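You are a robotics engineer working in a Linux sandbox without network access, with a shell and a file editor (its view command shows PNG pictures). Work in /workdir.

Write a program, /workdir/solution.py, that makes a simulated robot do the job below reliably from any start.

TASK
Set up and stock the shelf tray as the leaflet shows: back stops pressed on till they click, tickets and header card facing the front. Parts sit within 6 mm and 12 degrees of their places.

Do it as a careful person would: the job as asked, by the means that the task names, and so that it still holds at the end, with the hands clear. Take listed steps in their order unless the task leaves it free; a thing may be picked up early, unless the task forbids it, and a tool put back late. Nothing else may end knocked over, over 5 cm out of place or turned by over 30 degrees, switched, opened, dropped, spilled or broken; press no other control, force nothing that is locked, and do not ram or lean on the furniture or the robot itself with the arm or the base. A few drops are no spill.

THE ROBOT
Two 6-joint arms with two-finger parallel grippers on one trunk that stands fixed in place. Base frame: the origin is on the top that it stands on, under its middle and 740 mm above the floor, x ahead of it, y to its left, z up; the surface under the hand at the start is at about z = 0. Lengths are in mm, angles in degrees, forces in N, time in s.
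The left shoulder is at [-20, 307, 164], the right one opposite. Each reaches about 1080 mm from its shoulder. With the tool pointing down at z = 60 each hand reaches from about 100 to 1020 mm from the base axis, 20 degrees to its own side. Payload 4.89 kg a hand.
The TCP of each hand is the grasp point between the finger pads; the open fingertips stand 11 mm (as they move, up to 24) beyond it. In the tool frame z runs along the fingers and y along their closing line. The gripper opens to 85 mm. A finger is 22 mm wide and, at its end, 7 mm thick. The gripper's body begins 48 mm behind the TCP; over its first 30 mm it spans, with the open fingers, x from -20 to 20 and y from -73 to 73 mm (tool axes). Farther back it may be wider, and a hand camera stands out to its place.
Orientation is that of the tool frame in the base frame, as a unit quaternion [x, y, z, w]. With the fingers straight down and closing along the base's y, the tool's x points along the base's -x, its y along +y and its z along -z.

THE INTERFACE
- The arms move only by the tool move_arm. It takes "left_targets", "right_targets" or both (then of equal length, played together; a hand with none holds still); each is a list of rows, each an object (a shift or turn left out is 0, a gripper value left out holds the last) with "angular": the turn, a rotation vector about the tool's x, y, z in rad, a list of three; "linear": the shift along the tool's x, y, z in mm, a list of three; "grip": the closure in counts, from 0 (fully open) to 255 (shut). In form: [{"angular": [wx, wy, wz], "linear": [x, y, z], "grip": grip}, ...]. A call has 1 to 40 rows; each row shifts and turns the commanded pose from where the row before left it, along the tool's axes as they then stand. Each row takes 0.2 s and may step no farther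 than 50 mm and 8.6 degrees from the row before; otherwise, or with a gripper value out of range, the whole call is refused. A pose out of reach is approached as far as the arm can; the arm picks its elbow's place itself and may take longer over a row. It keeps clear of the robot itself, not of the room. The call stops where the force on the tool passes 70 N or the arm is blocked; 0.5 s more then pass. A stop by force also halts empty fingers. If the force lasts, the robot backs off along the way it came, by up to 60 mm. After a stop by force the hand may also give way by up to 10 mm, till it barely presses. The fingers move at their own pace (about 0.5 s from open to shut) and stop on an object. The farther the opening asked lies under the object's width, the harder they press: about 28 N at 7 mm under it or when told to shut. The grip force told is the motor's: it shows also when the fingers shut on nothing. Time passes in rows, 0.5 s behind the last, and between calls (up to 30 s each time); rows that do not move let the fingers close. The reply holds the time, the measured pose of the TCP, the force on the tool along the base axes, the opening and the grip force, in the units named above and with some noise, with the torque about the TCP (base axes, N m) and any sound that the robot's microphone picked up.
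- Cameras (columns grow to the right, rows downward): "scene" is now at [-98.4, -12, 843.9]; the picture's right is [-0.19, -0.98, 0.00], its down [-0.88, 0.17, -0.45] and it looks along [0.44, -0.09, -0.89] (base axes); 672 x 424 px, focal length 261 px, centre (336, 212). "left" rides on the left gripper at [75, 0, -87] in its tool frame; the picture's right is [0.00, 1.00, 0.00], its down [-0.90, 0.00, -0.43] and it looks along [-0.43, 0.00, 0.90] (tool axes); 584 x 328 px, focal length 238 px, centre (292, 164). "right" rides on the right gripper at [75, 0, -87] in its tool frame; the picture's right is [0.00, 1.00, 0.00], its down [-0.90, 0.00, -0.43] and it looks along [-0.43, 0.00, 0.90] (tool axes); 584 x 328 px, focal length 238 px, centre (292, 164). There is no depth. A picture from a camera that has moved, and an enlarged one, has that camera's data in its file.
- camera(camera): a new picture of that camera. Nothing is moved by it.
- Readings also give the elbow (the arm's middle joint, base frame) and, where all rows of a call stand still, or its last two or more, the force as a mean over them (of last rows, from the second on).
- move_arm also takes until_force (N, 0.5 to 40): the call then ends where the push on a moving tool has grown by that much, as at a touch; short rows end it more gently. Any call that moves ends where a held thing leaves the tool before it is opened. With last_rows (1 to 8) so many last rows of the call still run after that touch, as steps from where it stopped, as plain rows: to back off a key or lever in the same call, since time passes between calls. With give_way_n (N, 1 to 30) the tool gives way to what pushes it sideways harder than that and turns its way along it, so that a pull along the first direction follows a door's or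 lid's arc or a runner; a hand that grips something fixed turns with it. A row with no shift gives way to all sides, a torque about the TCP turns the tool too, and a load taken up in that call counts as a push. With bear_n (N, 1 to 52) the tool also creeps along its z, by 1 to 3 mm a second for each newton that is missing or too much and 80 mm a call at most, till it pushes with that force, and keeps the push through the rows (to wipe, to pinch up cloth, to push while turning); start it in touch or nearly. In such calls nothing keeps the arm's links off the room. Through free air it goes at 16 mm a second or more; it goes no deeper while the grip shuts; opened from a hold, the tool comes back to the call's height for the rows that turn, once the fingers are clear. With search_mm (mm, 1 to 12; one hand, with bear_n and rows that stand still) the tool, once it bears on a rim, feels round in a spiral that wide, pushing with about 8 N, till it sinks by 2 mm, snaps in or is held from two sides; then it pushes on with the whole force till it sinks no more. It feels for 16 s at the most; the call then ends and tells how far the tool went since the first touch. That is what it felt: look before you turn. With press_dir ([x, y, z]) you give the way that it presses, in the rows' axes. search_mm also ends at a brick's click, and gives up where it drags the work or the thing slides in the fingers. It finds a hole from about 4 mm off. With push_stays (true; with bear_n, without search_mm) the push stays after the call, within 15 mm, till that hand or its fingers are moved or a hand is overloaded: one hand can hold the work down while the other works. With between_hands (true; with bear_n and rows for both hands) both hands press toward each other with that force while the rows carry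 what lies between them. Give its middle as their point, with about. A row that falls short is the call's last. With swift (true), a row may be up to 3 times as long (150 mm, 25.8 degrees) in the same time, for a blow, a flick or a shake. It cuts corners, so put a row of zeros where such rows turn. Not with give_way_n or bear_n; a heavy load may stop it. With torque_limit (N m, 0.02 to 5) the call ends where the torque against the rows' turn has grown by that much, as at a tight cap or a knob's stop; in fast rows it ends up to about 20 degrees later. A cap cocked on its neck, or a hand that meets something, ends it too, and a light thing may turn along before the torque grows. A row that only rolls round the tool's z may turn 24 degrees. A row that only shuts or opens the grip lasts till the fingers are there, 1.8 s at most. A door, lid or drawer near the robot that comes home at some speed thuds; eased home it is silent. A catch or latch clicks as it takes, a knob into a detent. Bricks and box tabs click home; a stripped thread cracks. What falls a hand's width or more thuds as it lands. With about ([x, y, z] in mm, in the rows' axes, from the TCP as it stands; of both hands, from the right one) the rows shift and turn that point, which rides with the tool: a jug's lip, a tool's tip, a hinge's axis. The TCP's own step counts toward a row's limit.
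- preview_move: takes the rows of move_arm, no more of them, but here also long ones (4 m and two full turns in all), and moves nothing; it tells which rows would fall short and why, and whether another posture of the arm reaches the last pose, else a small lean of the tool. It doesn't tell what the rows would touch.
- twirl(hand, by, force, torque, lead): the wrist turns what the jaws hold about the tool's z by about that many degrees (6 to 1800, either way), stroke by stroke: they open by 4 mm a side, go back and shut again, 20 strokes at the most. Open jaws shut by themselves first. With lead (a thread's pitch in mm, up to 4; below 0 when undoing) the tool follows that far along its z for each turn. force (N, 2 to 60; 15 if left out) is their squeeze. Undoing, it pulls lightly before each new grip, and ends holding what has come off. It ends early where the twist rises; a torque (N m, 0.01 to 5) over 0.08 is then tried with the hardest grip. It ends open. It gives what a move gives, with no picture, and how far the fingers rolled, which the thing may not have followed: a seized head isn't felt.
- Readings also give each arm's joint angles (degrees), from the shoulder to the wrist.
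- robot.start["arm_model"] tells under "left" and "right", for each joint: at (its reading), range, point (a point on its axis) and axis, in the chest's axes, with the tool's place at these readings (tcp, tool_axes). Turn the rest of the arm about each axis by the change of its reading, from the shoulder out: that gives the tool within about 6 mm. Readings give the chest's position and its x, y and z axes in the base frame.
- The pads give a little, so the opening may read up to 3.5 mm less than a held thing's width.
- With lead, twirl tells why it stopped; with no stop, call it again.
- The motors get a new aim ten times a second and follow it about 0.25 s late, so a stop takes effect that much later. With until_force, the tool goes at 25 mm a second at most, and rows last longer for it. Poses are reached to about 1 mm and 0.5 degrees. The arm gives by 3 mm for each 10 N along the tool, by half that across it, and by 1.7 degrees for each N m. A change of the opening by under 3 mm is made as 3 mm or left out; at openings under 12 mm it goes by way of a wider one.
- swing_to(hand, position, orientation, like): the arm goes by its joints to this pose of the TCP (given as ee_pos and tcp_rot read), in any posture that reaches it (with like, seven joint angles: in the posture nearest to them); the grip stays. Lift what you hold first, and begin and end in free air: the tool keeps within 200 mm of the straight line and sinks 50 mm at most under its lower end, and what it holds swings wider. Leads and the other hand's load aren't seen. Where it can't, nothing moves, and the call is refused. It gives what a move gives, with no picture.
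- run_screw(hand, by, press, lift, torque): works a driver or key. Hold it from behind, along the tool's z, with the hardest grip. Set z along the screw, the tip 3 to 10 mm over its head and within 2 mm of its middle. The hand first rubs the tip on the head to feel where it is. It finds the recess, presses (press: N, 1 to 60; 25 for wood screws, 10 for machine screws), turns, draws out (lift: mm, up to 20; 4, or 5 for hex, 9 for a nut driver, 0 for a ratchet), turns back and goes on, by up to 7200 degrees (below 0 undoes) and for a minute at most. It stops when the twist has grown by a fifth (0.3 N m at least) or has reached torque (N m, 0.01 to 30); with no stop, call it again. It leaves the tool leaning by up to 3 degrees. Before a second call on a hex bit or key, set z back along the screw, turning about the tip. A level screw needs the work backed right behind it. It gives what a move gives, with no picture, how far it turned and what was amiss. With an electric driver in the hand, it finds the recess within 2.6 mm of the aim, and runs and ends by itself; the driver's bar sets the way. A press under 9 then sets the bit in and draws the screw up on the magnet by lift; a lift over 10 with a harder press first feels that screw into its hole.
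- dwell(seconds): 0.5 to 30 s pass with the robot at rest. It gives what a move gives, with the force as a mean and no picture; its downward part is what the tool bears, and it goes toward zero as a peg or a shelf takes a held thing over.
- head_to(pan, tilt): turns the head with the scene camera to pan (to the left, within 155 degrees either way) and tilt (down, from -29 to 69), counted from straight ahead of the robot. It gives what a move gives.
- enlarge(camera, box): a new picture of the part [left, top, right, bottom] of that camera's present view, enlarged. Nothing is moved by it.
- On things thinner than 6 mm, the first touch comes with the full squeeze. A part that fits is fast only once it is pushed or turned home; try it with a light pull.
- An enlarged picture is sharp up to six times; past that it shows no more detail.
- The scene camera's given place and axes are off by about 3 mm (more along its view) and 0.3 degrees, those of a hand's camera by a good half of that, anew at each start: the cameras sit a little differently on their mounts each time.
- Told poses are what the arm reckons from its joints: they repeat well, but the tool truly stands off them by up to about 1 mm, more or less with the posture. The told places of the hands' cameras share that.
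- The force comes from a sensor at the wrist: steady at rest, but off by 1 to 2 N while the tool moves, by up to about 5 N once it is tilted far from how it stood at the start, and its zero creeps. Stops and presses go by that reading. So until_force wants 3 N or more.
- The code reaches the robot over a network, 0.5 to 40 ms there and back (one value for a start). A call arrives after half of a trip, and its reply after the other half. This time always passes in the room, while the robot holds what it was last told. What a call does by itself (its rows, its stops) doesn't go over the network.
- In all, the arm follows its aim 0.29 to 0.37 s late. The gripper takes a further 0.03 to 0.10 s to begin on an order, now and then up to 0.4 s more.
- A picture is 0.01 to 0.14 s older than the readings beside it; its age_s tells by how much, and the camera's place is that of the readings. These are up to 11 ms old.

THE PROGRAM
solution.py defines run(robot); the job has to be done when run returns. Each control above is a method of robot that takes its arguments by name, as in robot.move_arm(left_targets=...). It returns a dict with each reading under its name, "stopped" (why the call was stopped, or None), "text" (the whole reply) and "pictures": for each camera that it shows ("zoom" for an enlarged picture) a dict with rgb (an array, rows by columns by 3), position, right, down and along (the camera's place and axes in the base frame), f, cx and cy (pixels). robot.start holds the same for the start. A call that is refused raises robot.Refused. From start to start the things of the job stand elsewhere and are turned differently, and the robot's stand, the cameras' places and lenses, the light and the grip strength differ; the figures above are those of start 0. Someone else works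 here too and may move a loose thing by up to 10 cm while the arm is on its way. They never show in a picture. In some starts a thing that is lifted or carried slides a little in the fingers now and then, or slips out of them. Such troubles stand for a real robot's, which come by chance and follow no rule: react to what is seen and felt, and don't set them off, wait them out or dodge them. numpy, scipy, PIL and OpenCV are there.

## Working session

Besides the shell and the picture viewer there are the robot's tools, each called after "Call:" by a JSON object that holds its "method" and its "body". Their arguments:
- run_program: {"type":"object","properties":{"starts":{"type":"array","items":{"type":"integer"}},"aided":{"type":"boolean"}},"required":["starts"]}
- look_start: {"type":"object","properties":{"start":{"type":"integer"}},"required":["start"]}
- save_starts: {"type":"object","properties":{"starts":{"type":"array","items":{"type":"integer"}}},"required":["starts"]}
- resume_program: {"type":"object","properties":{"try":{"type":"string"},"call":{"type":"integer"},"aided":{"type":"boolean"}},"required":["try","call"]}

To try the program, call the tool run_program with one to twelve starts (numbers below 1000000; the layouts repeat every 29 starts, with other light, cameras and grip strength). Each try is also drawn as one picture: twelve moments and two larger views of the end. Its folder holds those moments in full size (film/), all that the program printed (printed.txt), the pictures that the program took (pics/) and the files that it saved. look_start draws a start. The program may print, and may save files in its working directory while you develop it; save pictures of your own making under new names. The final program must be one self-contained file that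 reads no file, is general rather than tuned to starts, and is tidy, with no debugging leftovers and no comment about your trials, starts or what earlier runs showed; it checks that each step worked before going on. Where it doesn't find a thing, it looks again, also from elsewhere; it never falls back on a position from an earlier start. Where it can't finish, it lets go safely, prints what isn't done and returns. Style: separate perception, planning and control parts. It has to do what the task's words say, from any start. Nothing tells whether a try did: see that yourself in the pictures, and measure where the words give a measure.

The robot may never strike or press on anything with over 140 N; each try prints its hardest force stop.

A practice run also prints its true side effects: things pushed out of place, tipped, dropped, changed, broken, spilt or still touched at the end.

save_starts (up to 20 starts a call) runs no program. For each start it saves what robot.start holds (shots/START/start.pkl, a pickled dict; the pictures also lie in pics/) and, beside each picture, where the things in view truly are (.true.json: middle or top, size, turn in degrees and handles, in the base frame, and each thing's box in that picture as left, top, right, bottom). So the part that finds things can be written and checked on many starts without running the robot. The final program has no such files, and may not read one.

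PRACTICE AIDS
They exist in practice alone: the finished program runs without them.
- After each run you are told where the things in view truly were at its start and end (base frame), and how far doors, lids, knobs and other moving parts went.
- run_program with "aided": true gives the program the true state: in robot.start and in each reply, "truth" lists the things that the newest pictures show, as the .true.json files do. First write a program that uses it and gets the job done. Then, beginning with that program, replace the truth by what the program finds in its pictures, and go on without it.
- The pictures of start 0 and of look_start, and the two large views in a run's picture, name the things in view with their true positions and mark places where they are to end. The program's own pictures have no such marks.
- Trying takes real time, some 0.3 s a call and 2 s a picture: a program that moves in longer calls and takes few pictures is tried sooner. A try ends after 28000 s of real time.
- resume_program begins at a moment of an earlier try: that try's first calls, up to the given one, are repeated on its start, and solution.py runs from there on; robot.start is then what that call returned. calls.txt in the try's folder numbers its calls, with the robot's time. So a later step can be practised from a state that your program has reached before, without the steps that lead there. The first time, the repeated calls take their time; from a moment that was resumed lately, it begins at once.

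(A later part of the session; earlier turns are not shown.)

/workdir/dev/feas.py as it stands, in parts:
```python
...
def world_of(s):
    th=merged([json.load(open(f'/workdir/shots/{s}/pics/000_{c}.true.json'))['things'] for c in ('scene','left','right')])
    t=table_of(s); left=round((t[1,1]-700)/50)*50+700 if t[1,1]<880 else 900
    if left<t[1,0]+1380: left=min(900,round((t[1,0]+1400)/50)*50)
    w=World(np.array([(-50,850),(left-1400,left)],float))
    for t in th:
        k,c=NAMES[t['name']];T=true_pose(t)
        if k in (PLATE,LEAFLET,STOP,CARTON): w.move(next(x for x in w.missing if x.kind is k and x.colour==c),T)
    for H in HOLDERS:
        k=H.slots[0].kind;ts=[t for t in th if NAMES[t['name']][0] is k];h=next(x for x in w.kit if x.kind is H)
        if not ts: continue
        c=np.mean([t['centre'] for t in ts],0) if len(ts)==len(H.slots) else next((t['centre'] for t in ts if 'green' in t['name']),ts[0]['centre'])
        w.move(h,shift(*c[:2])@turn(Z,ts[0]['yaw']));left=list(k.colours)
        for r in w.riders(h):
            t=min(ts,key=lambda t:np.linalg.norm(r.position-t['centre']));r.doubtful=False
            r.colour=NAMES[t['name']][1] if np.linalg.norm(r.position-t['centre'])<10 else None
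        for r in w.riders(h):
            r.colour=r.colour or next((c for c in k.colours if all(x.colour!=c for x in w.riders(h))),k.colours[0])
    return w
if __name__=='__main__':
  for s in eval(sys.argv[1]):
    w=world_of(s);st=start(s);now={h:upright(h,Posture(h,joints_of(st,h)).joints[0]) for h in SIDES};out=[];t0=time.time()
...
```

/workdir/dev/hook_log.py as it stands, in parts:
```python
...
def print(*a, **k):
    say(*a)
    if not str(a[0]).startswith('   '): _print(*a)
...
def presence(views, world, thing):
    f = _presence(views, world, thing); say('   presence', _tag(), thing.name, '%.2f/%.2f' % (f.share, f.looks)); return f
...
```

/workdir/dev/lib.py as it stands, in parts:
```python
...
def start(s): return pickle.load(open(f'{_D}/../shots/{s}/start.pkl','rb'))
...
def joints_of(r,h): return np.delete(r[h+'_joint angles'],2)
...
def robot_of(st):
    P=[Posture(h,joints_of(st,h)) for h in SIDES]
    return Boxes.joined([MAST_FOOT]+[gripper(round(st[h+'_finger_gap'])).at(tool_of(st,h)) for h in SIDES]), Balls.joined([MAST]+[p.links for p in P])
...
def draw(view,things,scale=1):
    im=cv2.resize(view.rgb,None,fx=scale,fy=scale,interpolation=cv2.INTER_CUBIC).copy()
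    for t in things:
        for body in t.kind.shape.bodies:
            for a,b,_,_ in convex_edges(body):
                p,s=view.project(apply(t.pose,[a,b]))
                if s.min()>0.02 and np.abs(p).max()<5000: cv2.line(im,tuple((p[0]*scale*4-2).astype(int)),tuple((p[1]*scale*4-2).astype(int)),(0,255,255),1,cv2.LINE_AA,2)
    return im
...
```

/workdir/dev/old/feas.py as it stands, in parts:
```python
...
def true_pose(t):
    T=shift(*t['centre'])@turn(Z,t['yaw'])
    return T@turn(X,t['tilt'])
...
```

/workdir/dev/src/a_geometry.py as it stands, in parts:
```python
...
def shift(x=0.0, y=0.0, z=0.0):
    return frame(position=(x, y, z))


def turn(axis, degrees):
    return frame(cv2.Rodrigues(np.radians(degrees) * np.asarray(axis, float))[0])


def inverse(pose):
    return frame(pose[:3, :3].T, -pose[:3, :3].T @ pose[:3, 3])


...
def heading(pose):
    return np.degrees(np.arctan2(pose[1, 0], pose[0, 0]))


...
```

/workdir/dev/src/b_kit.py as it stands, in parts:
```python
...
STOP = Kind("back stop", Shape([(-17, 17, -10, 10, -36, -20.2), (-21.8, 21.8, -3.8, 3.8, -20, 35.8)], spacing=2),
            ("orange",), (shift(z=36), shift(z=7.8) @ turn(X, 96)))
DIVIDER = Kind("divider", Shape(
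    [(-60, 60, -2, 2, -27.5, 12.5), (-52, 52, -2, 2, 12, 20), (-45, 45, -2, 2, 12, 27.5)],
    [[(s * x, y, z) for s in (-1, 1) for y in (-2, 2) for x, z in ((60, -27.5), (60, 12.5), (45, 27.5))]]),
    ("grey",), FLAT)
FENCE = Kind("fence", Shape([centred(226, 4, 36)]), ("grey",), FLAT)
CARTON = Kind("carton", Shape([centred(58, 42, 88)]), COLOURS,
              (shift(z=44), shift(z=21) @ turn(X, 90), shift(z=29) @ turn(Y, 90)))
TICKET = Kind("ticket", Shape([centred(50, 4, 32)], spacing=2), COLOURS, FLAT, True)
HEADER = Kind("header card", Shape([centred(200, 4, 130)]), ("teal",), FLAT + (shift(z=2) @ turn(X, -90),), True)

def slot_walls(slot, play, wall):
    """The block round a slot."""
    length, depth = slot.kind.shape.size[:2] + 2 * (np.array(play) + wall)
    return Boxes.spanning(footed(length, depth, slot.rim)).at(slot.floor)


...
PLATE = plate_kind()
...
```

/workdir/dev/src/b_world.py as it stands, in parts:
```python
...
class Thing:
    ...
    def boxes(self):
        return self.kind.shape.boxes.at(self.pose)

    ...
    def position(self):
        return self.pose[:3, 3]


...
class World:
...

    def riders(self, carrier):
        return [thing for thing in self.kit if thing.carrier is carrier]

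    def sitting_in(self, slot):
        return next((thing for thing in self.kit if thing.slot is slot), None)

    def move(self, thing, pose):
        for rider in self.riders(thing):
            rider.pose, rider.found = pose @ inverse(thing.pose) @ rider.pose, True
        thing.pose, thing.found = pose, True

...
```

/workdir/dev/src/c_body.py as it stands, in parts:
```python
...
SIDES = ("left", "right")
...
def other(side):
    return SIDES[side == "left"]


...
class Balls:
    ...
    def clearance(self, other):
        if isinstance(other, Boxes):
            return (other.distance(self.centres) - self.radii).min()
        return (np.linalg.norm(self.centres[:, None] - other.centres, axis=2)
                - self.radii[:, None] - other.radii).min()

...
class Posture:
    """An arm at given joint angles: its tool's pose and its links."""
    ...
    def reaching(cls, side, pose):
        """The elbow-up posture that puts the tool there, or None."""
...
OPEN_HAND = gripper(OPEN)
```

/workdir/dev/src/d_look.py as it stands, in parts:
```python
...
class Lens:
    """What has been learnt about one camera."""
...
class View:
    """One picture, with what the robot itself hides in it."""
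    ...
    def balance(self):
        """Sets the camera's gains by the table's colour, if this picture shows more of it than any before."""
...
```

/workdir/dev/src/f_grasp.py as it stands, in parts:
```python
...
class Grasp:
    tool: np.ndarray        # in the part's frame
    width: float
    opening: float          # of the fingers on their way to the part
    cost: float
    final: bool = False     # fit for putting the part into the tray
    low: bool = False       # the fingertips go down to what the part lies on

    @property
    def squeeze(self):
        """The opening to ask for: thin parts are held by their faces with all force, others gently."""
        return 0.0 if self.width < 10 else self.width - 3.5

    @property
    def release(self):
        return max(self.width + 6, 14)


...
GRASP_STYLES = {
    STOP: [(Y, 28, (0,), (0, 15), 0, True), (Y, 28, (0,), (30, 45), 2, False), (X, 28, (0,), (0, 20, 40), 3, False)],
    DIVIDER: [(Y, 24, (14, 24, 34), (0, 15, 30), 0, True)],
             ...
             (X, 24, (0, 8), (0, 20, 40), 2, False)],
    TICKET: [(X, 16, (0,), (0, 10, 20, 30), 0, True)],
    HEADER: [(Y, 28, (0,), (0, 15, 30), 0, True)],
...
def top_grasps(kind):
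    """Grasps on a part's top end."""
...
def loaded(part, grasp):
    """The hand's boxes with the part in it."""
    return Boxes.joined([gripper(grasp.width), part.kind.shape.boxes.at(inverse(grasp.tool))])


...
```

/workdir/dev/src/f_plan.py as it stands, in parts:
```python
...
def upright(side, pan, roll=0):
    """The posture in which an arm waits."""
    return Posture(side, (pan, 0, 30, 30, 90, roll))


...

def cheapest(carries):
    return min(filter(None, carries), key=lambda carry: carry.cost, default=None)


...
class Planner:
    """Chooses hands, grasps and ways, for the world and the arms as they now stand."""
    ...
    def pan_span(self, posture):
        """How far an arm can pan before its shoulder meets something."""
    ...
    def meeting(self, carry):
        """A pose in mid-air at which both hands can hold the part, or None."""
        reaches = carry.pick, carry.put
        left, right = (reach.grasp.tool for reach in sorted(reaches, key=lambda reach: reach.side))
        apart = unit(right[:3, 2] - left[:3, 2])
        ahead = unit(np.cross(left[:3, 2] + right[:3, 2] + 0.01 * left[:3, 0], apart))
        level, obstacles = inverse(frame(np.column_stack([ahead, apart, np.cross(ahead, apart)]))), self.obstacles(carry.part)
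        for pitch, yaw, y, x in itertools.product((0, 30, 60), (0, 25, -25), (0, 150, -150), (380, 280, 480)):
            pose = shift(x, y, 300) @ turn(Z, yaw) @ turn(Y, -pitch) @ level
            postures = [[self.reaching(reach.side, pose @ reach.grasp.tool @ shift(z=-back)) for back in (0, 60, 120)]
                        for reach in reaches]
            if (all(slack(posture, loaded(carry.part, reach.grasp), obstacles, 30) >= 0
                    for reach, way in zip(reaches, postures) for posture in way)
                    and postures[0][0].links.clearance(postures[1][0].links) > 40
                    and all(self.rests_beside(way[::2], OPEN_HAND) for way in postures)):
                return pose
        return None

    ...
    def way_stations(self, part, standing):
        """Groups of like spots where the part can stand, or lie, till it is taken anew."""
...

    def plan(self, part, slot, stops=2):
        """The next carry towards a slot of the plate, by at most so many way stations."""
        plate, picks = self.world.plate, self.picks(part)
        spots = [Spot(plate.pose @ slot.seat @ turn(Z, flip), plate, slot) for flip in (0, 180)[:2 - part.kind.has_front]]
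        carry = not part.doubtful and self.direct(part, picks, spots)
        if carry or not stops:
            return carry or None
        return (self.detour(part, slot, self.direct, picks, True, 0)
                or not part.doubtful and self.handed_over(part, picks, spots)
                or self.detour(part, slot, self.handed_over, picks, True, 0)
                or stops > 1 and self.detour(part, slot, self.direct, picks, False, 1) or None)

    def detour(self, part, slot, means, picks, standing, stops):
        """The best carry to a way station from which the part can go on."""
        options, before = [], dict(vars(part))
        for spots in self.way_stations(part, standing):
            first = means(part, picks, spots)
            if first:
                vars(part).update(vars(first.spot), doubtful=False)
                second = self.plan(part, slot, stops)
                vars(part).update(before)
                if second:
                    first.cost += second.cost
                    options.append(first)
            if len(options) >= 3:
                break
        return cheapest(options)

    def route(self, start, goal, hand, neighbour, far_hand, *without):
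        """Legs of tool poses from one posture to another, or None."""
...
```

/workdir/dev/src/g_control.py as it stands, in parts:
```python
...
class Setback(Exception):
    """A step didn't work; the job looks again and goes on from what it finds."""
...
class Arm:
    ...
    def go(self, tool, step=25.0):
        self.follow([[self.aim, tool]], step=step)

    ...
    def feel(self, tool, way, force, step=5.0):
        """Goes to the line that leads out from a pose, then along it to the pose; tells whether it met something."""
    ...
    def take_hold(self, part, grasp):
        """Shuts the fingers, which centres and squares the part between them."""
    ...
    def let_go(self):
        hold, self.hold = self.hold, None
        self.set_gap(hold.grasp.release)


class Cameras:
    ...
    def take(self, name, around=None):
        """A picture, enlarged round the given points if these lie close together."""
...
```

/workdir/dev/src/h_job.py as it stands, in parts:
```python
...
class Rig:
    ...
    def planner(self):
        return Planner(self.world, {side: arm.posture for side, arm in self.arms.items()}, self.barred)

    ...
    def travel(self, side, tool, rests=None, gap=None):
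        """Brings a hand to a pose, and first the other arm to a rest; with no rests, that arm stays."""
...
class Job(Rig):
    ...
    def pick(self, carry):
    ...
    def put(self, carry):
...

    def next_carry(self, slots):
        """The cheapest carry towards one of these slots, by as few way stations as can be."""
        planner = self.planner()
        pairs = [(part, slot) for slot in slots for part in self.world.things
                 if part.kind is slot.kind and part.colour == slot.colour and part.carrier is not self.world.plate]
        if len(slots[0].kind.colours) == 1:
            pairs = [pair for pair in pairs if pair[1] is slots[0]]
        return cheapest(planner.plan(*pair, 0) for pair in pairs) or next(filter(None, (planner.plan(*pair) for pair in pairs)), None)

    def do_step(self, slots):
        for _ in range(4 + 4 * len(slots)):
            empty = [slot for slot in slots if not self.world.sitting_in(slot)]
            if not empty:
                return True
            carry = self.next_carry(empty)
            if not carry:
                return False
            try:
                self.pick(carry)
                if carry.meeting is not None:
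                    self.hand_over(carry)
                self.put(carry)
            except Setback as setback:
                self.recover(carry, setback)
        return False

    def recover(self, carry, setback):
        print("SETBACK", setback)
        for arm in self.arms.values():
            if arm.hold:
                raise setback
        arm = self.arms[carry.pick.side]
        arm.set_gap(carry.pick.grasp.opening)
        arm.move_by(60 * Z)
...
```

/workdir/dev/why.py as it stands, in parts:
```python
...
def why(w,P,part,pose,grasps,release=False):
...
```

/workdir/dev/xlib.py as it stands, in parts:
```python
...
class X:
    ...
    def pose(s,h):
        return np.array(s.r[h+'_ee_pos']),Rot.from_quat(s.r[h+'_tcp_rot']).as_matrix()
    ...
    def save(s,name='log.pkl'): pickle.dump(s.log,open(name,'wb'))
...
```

View /workdir/start0/pics/000_scene.png

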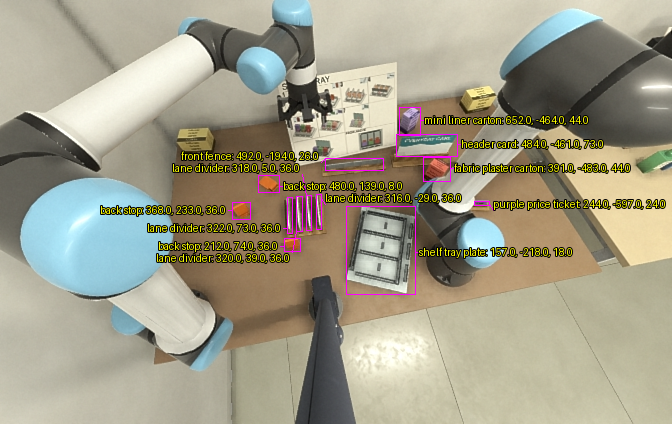

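```bash
cd /workdir/dev; export OMP_NUM_THREADS=1 OPENBLAS_NUM_THREADS=1
cat > /tmp/a.py <<'E'
import sys; sys.path.insert(0,'/workdir/dev')
from why import *
s=0
w=world_of(s);st=start(s);now={h:upright(h,Posture(h,joints_of(st,h)).joints[0]) for h in SIDES}
for t in w.things: print(t.name,t.position.round(),round(heading(t.pose)))
for slot in PLATE.slots:
    P=Planner(w,now);t0=time.time()
    c=[p for p in w.things if p.kind is slot.kind and p.carrier is not w.plate and p.colour==slot.colour]
    if not c: print('-');continue
    cy=min(filter(None,(P.plan(p,slot,0) for p in c)),key=lambda c:c.cost,default=None)
    p=cy.part if cy else c[0]
    print(p.name,[np.round(P.pans[h]).astype(int).tolist() for h in SIDES],cy and (cy.pick.side,Posture.reaching(cy.pick.side,cy.pick.tool).joints.round(),Posture.reaching(cy.put.side,cy.put.tool).joints.round()),round(time.time()-t0,1))
    if not cy:
        G=[g for g in top_grasps(p.kind) if g.final];why(w,P,p,p.pose,G);why(w,P,p,w.plate.pose@slot.seat,G,True)
    p.pose,p.carrier,p.slot=w.plate.pose@slot.seat,w.plate,slot
E
python3 /tmp/a.py; python3 why.py "[(2,'purple ticket'),(3,'purple ticket'),(7,'purple ticket'),(27,'purple ticket'),(27,'red ticket')]"
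```

```text
plate [ 157. -218.    0.] -24
header card holder [ 484. -461.    0.] -96
purple carton [ 652. -464.   44.] -58
green carton [ 386. -596.   44.] -171
red carton [ 391. -483.   44.] 39
divider holder [319.  22.   0.] -3
fence holder [ 492. -194.    0.] -92
ticket holder [ 259. -524.    0.] -102
back stop [212.  74.  36.] -88
back stop [368. 233.  36.] -69
back stop [480. 139.   8.] 132
header card [ 484. -461.   73.] -96
divider [316. -29.  36.] -3
divider [318.   5.  36.] -3
divider [320.  39.  36.] -3
divider [322.  73.  36.] -3
fence [ 492. -194.   26.] -92
green ticket [ 275. -451.   24.] -102
red ticket [ 259. -524.   24.] -102
purple ticket [ 243. -597.   24.] -102
back stop [[-170, 169], [-170, 169]] ('right', array([ 54.,  39.,  80., 118.,  90., -57.]), array([  48.,  -37.,  155.,  118.,   90., -108.])) 0.2
back stop [[-170, 169], [-170, 169]] ('right', array([ 58.,  15., 117., 132.,  90., -34.]), array([ 28., -40., 155., 115.,  90.,  52.])) 0.1
back stop [[-170, 169], [-170, 169]] None 0.1
   left [(np.float64(-79.7), 'links', 'room', 0, [-8.0, 56.0, 90.0, 47.0, 41.0, 85.0]), (np.float64(-79.7), 'links', 'room', 0, [-8.0, 56.0, 90.0, 47.0, 41.0, 85.0])]
   right [(-99, 'IK', '', 0, None), (-99, 'IK', '', 0, None)]
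   left [(30, 'hand', 'back stop', 0, [69.0, 31.0, 95.0, 137.0, 101.0, 44.0]), (30, 'hand', 'back stop', 0, [69.0, 31.0, 95.0, 137.0, 101.0, 44.0])]
   right [(30, 'hand', 'plate', 0, [12.0, -35.0, 154.0, 119.0, 90.0, 36.0]), (30, 'hand', 'plate', 0, [12.0, -35.0, 154.0, 119.0, 90.0, 36.0])]
divider [[-170, 169], [-170, 169]] ('right', array([ 39.,  11., 124., 135.,  90.,  42.]), array([ 59., -25., 153., 128.,  90.,  -7.])) 0.8
divider [[-170, 169], [-170, 169]] ('right', array([ 42.,  14., 120., 134.,  90.,  45.]), array([ 40., -30., 155., 125.,  90., -26.])) 0.4
divider [[-170, 169], [-170, 169]] ('right', array([ 45.,  17., 115., 132.,  90.,  48.]), array([ 24., -30., 155., 125.,  90., -42.])) 0.3
divider [[-170, 169], [-170, 169]] ('right', array([ 47.,  21., 110., 131.,  90.,  50.]), array([ 11., -23., 152., 129.,  90., -55.])) 0.2
fence [[-170, 169], [-170, 169]] ('left', array([ 45.,  43.,  74., 118.,  90., -47.]), array([ 73.,  37.,  86., 122.,  90.,  49.])) 0.1
purple carton [[-170, 169], [-170, 169]] None 0.0
   left [(-99, 'IK', '', 0, None), (-99, 'IK', '', 0, None)]
   right [(30, 'hand', 'plate', 0, [-17.0, 21.0, 103.0, 124.0, 90.0, 41.0]), (30, 'hand', 'plate', 0, [-17.0, 21.0, 103.0, 124.0, 90.0, 41.0])]
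   left [(np.float64(2.7), 'hand', 'back stop', 0, [76.0, 26.0, 94.0, 120.0, 90.0, 52.0]), (np.float64(2.7), 'hand', 'back stop', 0, [76.0, 26.0, 94.0, 120.0, 90.0, 52.0])]
   right [(np.float64(-15.6), 'rh', '', 0, [44.0, -51.0, 153.0, 102.0, 90.0, 68.0]), (np.float64(-15.6), 'rh', '', 0, [44.0, -51.0, 153.0, 102.0, 90.0, 68.0])]
green carton [[-170, 169], [-170, 169]] None 0.0
   left [(-99, 'IK', '', 0, None), (-99, 'IK', '', 0, None)]
   right [(np.float64(25.7), 'hand', 'red carton', 0, [-50.0, -8.0, 137.0, 129.0, 90.0, 121.0]), (np.float64(25.7), 'hand', 'red carton', 0, [-50.0, -8.0, 137.0, 129.0, 90.0, -59.0])]
   left [(np.float64(2.7), 'hand', 'back stop', 0, [71.0, 30.0, 88.0, 118.0, 90.0, 47.0]), (np.float64(2.7), 'hand', 'back stop', 0, [71.0, 30.0, 88.0, 118.0, 90.0, 47.0])]
   right [(np.float64(-26.7), 'rh', '', 0, [20.0, -56.0, 154.0, 98.0, 90.0, 44.0]), (np.float64(-26.7), 'rh', '', 0, [20.0, -56.0, 154.0, 98.0, 90.0, 44.0])]
red carton [[-170, 169], [-170, -32]] None 0.0
   left [(-99, 'IK', '', 0, None), (-99, 'IK', '', 0, None)]
   right [(np.float64(12.6), 'links', 'green carton', 100, [-34.0, -23.0, 130.0, 107.0, 90.0, -73.0]), (np.float64(12.6), 'links', 'green carton', 100, [-34.0, -23.0, 130.0, 107.0, 90.0, -73.0])]
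   left [(np.float64(2.7), 'hand', 'back stop', 0, [67.0, 35.0, 79.0, 114.0, 90.0, 43.0]), (np.float64(2.7), 'hand', 'back stop', 0, [67.0, 35.0, 79.0, 114.0, 90.0, 43.0])]
   right [(-50, 'pan', '', 0, [3.0, -50.0, 153.0, 103.0, 90.0, 27.0]), (-50, 'pan', '', 0, [3.0, -50.0, 153.0, 103.0, 90.0, 27.0])]
purple ticket [[-170, 169], [-170, -32]] None 0.2
   left [(-99, 'IK', '', 0, None), (-99, 'IK', '', 0, None)]
   right [(np.float64(4.4), 'hand', 'ticket holder', 0, [-76.0, -24.0, 156.0, 133.0, 90.0, 116.0]), (np.float64(4.4), 'hand', 'ticket holder', 0, [-76.0, -24.0, 156.0, 133.0, 90.0, -64.0])]
   left [(np.float64(7.9), 'hand', 'fence', 0, [81.0, 40.0, 79.0, 110.0, 95.0, -32.0]), (np.float64(7.9), 'hand', 'plate', 0, [81.0, 40.0, 79.0, 110.0, 95.0, -32.0])]
   right [(-50, 'pan', '', 0, [51.0, -20.0, 151.0, 101.0, 97.0, 167.0]), (-50, 'pan', '', 0, [51.0, -20.0, 151.0, 101.0, 97.0, 167.0])]
green ticket [[-170, 169], [-170, -32]] None 0.2
   left [(np.float64(4.0), 'hand', 'red ticket', 0, [70.0, 64.0, 36.0, 106.0, 98.0, -122.0]), (np.float64(4.0), 'hand', 'red ticket', 0, [70.0, 64.0, 36.0, 106.0, 98.0, 58.0])]
   right [(np.float64(4.0), 'hand', 'red ticket', 0, [-35.0, -14.0, 148.0, 115.0, 98.0, 158.0]), (np.float64(4.0), 'hand', 'red ticket', 0, [-35.0, -14.0, 148.0, 115.0, 98.0, -22.0])]
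   left [(np.float64(6.6), 'hand', 'purple ticket', 0, [76.0, 44.0, 72.0, 108.0, 96.0, -37.0]), (np.float64(6.6), 'hand', 'purple ticket', 0, [76.0, 44.0, 72.0, 108.0, 96.0, -37.0])]
   right [(-50, 'pan', '', 0, [34.0, -22.0, 152.0, 104.0, 105.0, 152.0]), (-50, 'pan', '', 0, [34.0, -22.0, 152.0, 104.0, 105.0, 152.0])]
red ticket [[-170, 169], [-170, -32]] None 0.1
   left [(-99, 'IK', '', 0, None), (-99, 'IK', '', 0, None)]
   right [(np.float64(5.0), 'hand', 'ticket holder', 0, [-55.0, -22.0, 154.0, 124.0, 97.0, 137.0]), (np.float64(5.0), 'hand', 'ticket holder', 0, [-55.0, -22.0, 154.0, 124.0, 97.0, -43.0])]
   left [(np.float64(6.6), 'hand', 'green ticket', 0, [72.0, 49.0, 63.0, 104.0, 97.0, -41.0]), (np.float64(6.6), 'hand', 'green ticket', 0, [72.0, 49.0, 63.0, 104.0, 97.0, -41.0])]
   right [(-50, 'pan', '', 0, [20.0, -18.0, 152.0, 112.0, 111.0, 138.0]), (-50, 'pan', '', 0, [20.0, -18.0, 152.0, 112.0, 111.0, 138.0])]
header card [[-170, 169], [-170, -32]] ('left', array([ 51.,  63.,  34., 120.,  69., -41.]), array([ 73.,  14., 118., 153., 112.,  45.])) 0.1
2 purple ticket [ 265. -211.   24.] pick
   left [(np.float64(-4.2), 'hand', 'red carton', 0, [69.0, 33.0, 106.0, 159.0, 113.0, -132.0]), (np.float64(-4.2), 'hand', 'red carton', 0, [69.0, 33.0, 106.0, 159.0, 113.0, 48.0])]
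   right [(np.float64(-8.7), 'hand', 'divider', 0, [6.0, -2.0, 139.0, 109.0, 79.0, -159.0]), (np.float64(-8.7), 'hand', 'divider', 0, [6.0, -2.0, 139.0, 109.0, 79.0, 21.0])]
 put
   left [(np.float64(7.9), 'hand', 'fence', 0, [52.0, 8.0, 134.0, 148.0, 98.0, -128.0]), (np.float64(7.9), 'hand', 'plate', 0, [52.0, 8.0, 134.0, 148.0, 98.0, -128.0])]
   right [(np.float64(7.9), 'hand', 'fence', 0, [56.0, 13.0, 127.0, 146.0, 98.0, -124.0]), (np.float64(7.9), 'hand', 'plate', 0, [56.0, 13.0, 127.0, 146.0, 98.0, -124.0])]
3 purple ticket [ 266. -508.   24.] pick
   left [(-99, 'IK', '', 0, None), (-99, 'IK', '', 0, None)]
   right [(np.float64(4.0), 'hand', 'red ticket', 0, [-44.0, -13.0, 148.0, 119.0, 103.0, 142.0]), (np.float64(4.0), 'hand', 'red ticket', 0, [-44.0, -13.0, 148.0, 119.0, 103.0, -38.0])]
 put
   left [(np.float64(7.9), 'hand', 'fence', 0, [71.0, 21.0, 112.0, 129.0, 99.0, -68.0]), (np.float64(7.9), 'hand', 'plate', 0, [71.0, 21.0, 112.0, 129.0, 99.0, -68.0])]
   right [(np.float64(7.9), 'hand', 'fence', 0, [52.0, -11.0, 153.0, 152.0, 92.0, -169.0]), (np.float64(7.9), 'hand', 'plate', 0, [52.0, -11.0, 153.0, 152.0, 92.0, -169.0])]
7 purple ticket [ 187. -496.   24.] pick
   left [(np.float64(-33.1), 'tl', '', 0, [78.0, 68.0, 32.0, 110.0, 107.0, -122.0]), (np.float64(-33.1), 'tl', '', 0, [78.0, 68.0, 32.0, 110.0, 107.0, -122.0])]
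   right [(np.float64(2.5), 'hand', 'ticket holder', 0, [-55.0, -19.0, 152.0, 108.0, 107.0, 148.0]), (np.float64(2.5), 'hand', 'ticket holder', 0, [-55.0, -19.0, 152.0, 108.0, 107.0, -32.0])]
 put
   left [(np.float64(7.9), 'hand', 'fence', 0, [63.0, 35.0, 88.0, 113.0, 92.0, -14.0]), (np.float64(7.9), 'hand', 'plate', 0, [63.0, 35.0, 88.0, 113.0, 92.0, -14.0])]
   right [(np.float64(7.9), 'hand', 'fence', 0, [13.0, -23.0, 156.0, 133.0, 80.0, 90.0]), (np.float64(7.9), 'hand', 'plate', 0, [13.0, -23.0, 156.0, 133.0, 80.0, 90.0])]
27 purple ticket [ 224. -153.   24.] pick
   left [(np.float64(-1.3), 'hand', 'plate', 0, [52.0, 33.0, 92.0, 102.0, 70.0, -141.0]), (np.float64(-1.3), 'hand', 'plate', 0, [52.0, 33.0, 92.0, 102.0, 70.0, 39.0])]
   right [(np.float64(-1.3), 'hand', 'plate', 0, [20.0, 0.0, 137.0, 111.0, 76.0, -154.0]), (np.float64(-1.3), 'hand', 'plate', 0, [20.0, 0.0, 137.0, 111.0, 76.0, 26.0])]
 put
   left [(np.float64(7.9), 'hand', 'fence', 0, [34.0, -3.0, 147.0, 152.0, 85.0, 148.0]), (np.float64(7.9), 'hand', 'plate', 0, [34.0, -3.0, 147.0, 152.0, 85.0, 148.0])]
   right [(np.float64(7.9), 'hand', 'fence', 0, [59.0, 24.0, 106.0, 125.0, 98.0, -55.0]), (np.float64(7.9), 'hand', 'plate', 0, [59.0, 24.0, 106.0, 125.0, 98.0, -55.0])]
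27 red ticket [ 200. -301.   24.] pick
   left [(np.float64(5.5), 'hand', 'ticket holder', 0, [68.0, 42.0, 78.0, 120.0, 90.0, -121.0]), (np.float64(5.5), 'hand', 'ticket holder', 0, [68.0, 42.0, 78.0, 120.0, 90.0, 59.0])]
   right [(np.float64(-10.2), 'rh', '', 0, [-8.0, -17.0, 150.0, 103.0, 89.0, 1.0]), (np.float64(-10.2), 'rh', '', 0, [-8.0, -17.0, 150.0, 103.0, 89.0, 1.0])]
 put
   left [(np.float64(-8.2), 'hand', 'foot', 0, [57.0, 5.0, 159.0, 194.0, 86.0, -8.0]), (np.float64(-8.2), 'hand', 'foot', 0, [57.0, 5.0, 159.0, 194.0, 86.0, -8.0])]
   right [(np.float64(-8.2), 'hand', 'foot', 0, [75.0, 23.0, 107.0, 106.0, 108.0, -35.0]), (np.float64(-8.2), 'hand', 'foot', 0, [75.0, 23.0, 107.0, 106.0, 108.0, -35.0])]
```

```bash
cd /workdir/dev; cat > /tmp/a.py <<'E'
import sys; sys.path.insert(0,'/workdir/dev')
from why import *
ims=[]
for s in (27,2,16,3):
    w=world_of(s);st=start(s)
    print(s,w.plate.position,heading(w.plate.pose),[ (w.plate.pose@q.seat)[:3,3].round() for q in PLATE.slots if q.kind is TICKET])
    v=View(st['pictures']['scene'],Lens(),*robot_of(st))
    im=draw(v,w.things,2)
    ims.append(im[200:760,250:1100])
Image.fromarray(np.vstack([np.hstack(ims[:2]),np.hstack(ims[2:])])).save('/tmp/s.png')
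E
python3 /tmp/a.py
```

```text
27 [228. -12.   0.] -156.0 [array([261.,  96.,  28.]), array([193.,  66.,  28.]), array([125.,  36.,  28.])]
2 [328. -50.   0.] -90.0 [array([242.,  24.,  28.]), array([242., -50.,  28.]), array([ 242., -124.,   28.])]
16 [328.   0.   0.] -90.0 [array([242.,  74.,  28.]), array([242.,  -0.,  28.]), array([242., -74.,  28.])]
3 [ 257. -105.    0.] -49.00000000000001 [array([ 144., -105.,   28.]), array([ 192., -161.,   28.]), array([ 241., -217.,   28.])]
```

View /tmp/s.png

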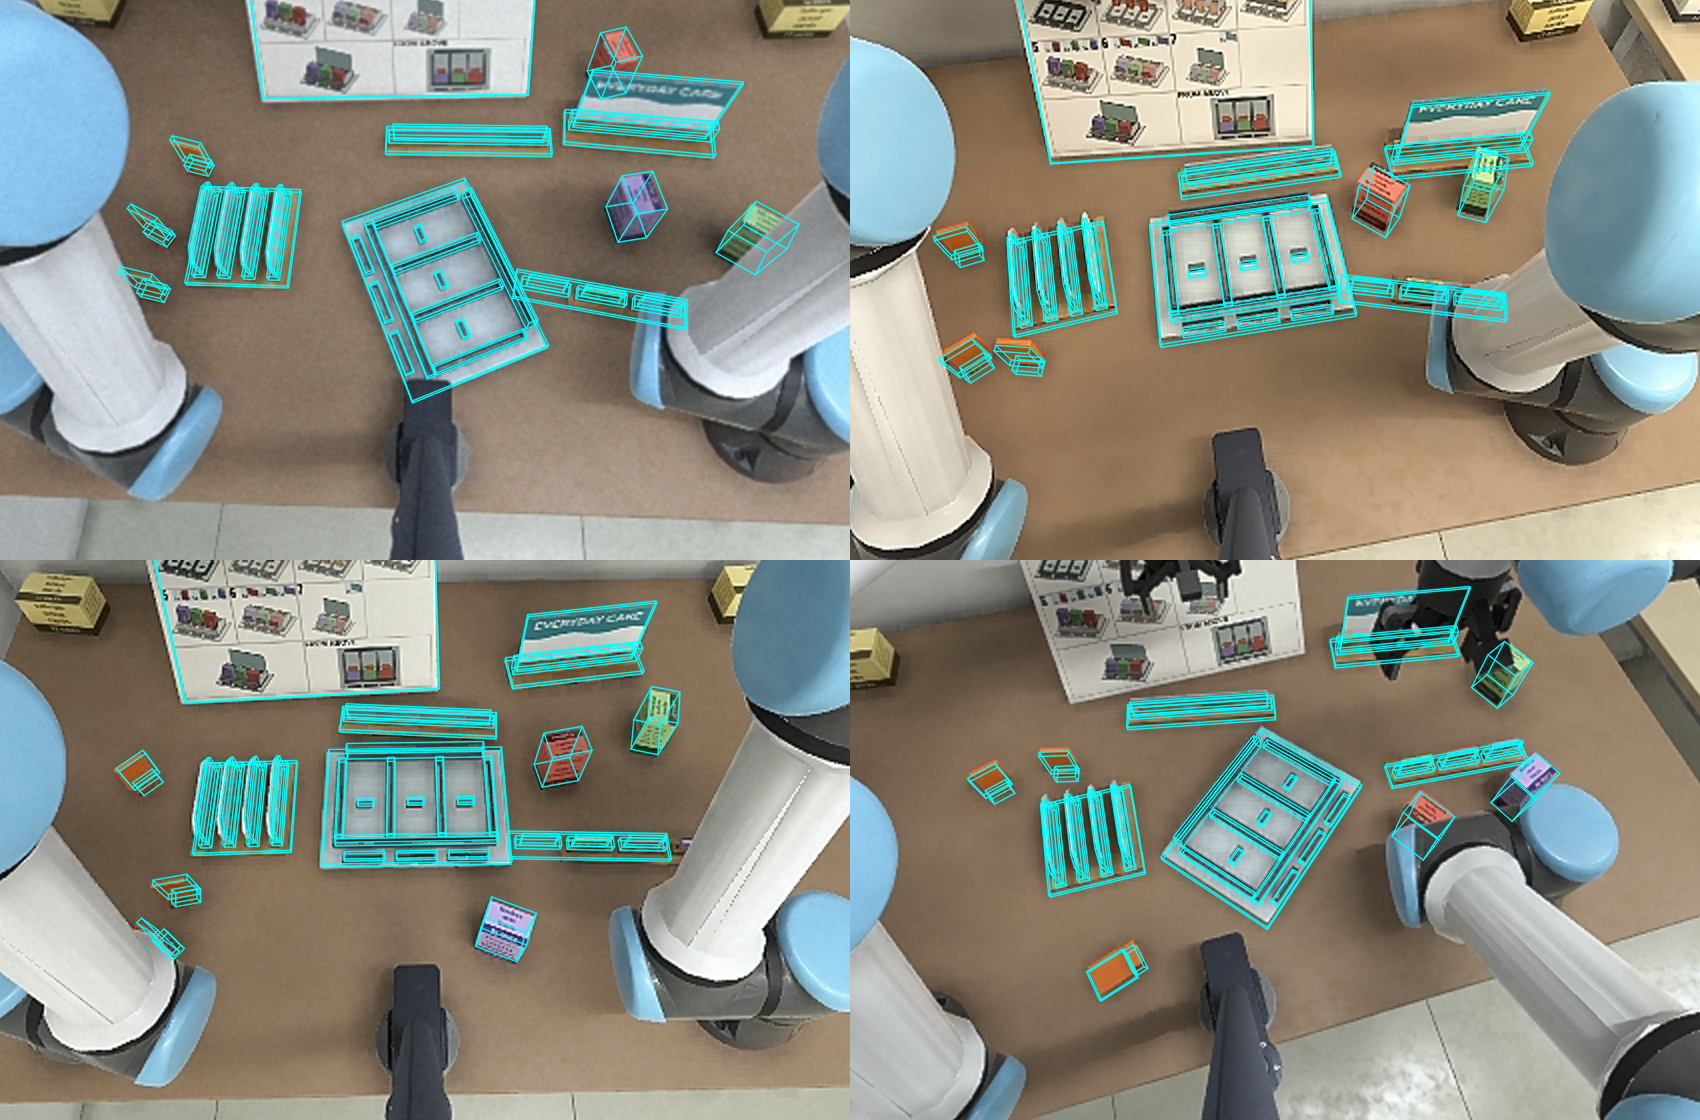

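```bash
cd /workdir/dev; python3 - <<'E'
s=open('src/f_grasp.py').read()
s=s.replace("TICKET: [(X, 16, (0,), (0, 10, 20, 30), 0, True)],","TICKET: [(X, 16, (0,), (0, 10, 20, 30, 40, 50), 0, True)],")
s=s.replace("(Y, 28, (0,), (30, 45), 2, False), (X, 28, (0,), (0, 20, 40), 3, False)]","(Y, 28, (0,), (30, 45, 60), 2, False),\n           (X, 28, (0,), (0, 20, 40, 60), 3, False)]")
open('src/f_grasp.py','w').write(s)

s=open('src/f_plan.py').read()
s=s.replace('''    def plan(self, part, slot, stops=2):
        """The next carry towards a slot of the plate, by at most so many way stations."""
        plate, picks = self.world.plate, self.picks(part)
''','''    def next_carry(self, slots):
        """The cheapest carry towards one of these slots, by as few way stations as can be."""
        pairs = [(part, slot) for slot in (slots if len(slots[0].kind.colours) > 1 else slots[:1])
                 for part in self.world.loose_parts if (part.kind, part.colour) == (slot.kind, slot.colour)]
        direct = {pair: self.plan(*pair, 0) for pair in pairs}
        roundabout = filter(None, (self.plan(*pair) for pair in pairs if not direct[pair]))
        if slots[0].kind is CARTON:
            # A carton in the tray may stand in a shoulder's way, so those that change hands are fetched first.
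            carry = next(roundabout, None) or cheapest(direct.values())
        else:
            carry = cheapest(direct.values()) or next(roundabout, None)
        if carry:
            carry.put.rests = self.open_rests(carry)
        return carry

    def open_rests(self, carry):
        """Those rests of the idle arm from which it still gets to the most parts after this carry."""
        with supposed(carry.part, carry.spot):
            busy, obstacles = Posture.reaching(carry.put.side, carry.put.tool), self.world.obstacles()
            rests = [rest for rest in carry.put.rests if rest.links[Posture.SHOULDER].clearance(obstacles) > 2]
            spans = [tuple(np.round(self.pan_span(rest), -1)) for rest in rests]
            if len(set(spans)) < 2:
                return rests or carry.put.rests
            counts = {}
            for span, rest in dict(zip(spans, rests)).items():
                later = Planner(self.world, {busy.side: busy, rest.side: rest})
                counts[span] = sum(any(map(reaches, grasps)) for grasps, reaches in map(later.picks, self.world.loose_parts))
        return [rest for rest, span in zip(rests, spans) if counts[span] == max(counts.values())]

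    def plan(self, part, slot, stops=2):
        """The next carry towards a slot of the plate, by at most so many way stations."""
        plate, picks = self.world.plate, self.picks(part)
''')
s=s.replace('''        options, before = [], dict(vars(part))
        for spots in self.way_stations(part, standing):
            first = means(part, picks, spots)
            if first:
                vars(part).update(vars(first.spot), doubtful=False)
                second = self.plan(part, slot, stops)
                vars(part).update(before)
''','''        options = []
        for spots in self.way_stations(part, standing):
            first = means(part, picks, spots)
            if first:
                with supposed(part, first.spot):
                    second = self.plan(part, slot, stops)
''')
s=s.replace('''def cheapest(carries):''','''@contextlib.contextmanager
def supposed(part, spot):
    """For planning ahead, takes a part as set down at a spot."""
    before = dict(vars(part))
    vars(part).update(vars(spot), doubtful=False)
    yield
    vars(part).update(before)


def cheapest(carries):''')
s=s.replace("(0, 25, -25), (0, 150, -150), (380, 280, 480))","(0, 25, -25), (0, 150, -150, 300, -300), (380, 280, 480))")
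open('src/f_plan.py','w').write(s)

s=open('src/b_world.py').read()
s=s.replace('''    def riders(self''','''    @property
    def loose_parts(self):
        return [thing for thing in self.things if thing.kind in PARTS and thing.carrier is not self.plate]

    def riders(self''')
open('src/b_world.py','w').write(s)
s=open('src/b_kit.py').read()
s=s.replace('''

def slot_walls''','''PARTS = (STOP, DIVIDER, FENCE, CARTON, TICKET, HEADER)


def slot_walls''')
open('src/b_kit.py','w').write(s)

s=open('src/h_job.py').read()
a=s.index("    def next_carry"); b=s.index("    def do_step")
s=s[:a]+'''    def hand_over(self, carry):
        giver, taker, part, grasp = self.arms[carry.pick.side], self.arms[carry.put.side], carry.part, carry.put.grasp
        self.travel(giver.side, carry.meeting @ inverse(giver.hold.pose))
        part.pose = giver.tool @ giver.hold.pose
        tool = part.pose @ grasp.tool
        self.travel(taker.side, tool @ shift(z=-120), [], grasp.opening)
        self.cameras.take(taker.side)
        self.cameras.take(giver.side)
        if taker.feel(tool, -tool[:3, 2], 6):
            raise Setback(f"the fingers met something beside the {part.name}")
        taker.take_hold(part, grasp)
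        giver.let_go()
        giver.go(giver.aim @ shift(z=-120))

'''+s[b:]
s=s.replace("carry = self.next_carry(empty)","carry = self.planner().next_carry(empty)")
open('src/h_job.py','w').write(s)

s=open('feas.py').read()
s=s.replace("""        w.move(h,shift(*c[:2])@turn(Z,ts[0]['yaw']));left=list(k.colours)
""","""        w.move(h,shift(*c[:2])@turn(Z,ts[0]['yaw']));left=list(k.colours)
        if len(ts)<len(H.slots):
            st=start(s);V=[View(st['pictures'][c],Lens(),*robot_of(st)) for c in ('scene','left','right')];[v.balance() for v in V];best=[]
            for q in H.slots:
                w.move(h,true_pose(ts[0])@inverse(q.seat))
                if all(min(np.linalg.norm(r.position-t['centre']) for r in w.riders(h))<8 for t in ts):
                    f=presence(V,w,h);best.append((f.share*f.looks-9*(h.boxes.clearance(w.obstacles(h,*w.riders(h)))<0),h.pose))
            w.move(h,max(best,key=lambda b:b[0])[1])
""")
a=s.index("    for slot in PLATE.slots:")
s=s[:a]+'''    for kind,slots in itertools.groupby(PLATE.slots,lambda q:q.kind):
        slots=list(slots);txt=''
        for n in range(12):
            empty=[q for q in slots if not w.sitting_in(q) and any(p.kind is kind and p.colour==q.colour for p in w.loose_parts)]
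            if not empty: break
            P=Planner(w,now);cy=P.next_carry(empty)
            if cy is None:
                slot=empty[0];p=next(p for p in w.loose_parts if p.kind is kind and p.colour==slot.colour);txt+=f'FAIL({p.name}@{p.position[:2].round()})';p.pose,p.carrier,p.slot=w.plate.pose@slot.seat,w.plate,slot;continue
            p=cy.part;a,b=(Posture.reaching(r.side,shift(z=40)@r.tool) for r in (cy.pick,cy.put))
            r=cy.meeting is not None or next((r for r in (P.route(a,b,loaded(p,cy.pick.grasp),q,OPEN_HAND,p) for q in cy.put.rests) if r),None)
            txt+=f"{cy.pick.side[0]}{'H' if cy.meeting is not None else ''}{cy.cost:.0f}"+('!' if r is None else '+' if r is not True and len(r)>3 else '')+('' if cy.spot.carrier is w.plate else '>')
            now[b.side]=b;now[other(b.side)]=min(cy.put.rests,key=lambda q:abs(q.joints[0]-now[q.side].joints[0]))
            vars(p).update(vars(cy.spot))
        out.append(txt)
    print(head,' '.join(out),f'{time.time()-t0:.0f}s',flush=True)
'''
open('feas.py','w').write(s)
E
cat > allfeas.sh <<'E'
#!/bin/bash
export OMP_NUM_THREADS=1 OPENBLAS_NUM_THREADS=1; cd /workdir/dev
echo ${@:-$(seq 0 28)} | tr ' ' '\n' | xargs -P2 -I{} sh -c 'timeout 200 python3 feas.py "[{}]" || echo {} TIMEOUT' 2>&1 | sort -n
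E
chmod +x allfeas.sh; ./build.sh hook_log.py; (./allfeas.sh > /tmp/feas.txt 2>&1 &)
```

```text
2044 ../solution.py
```

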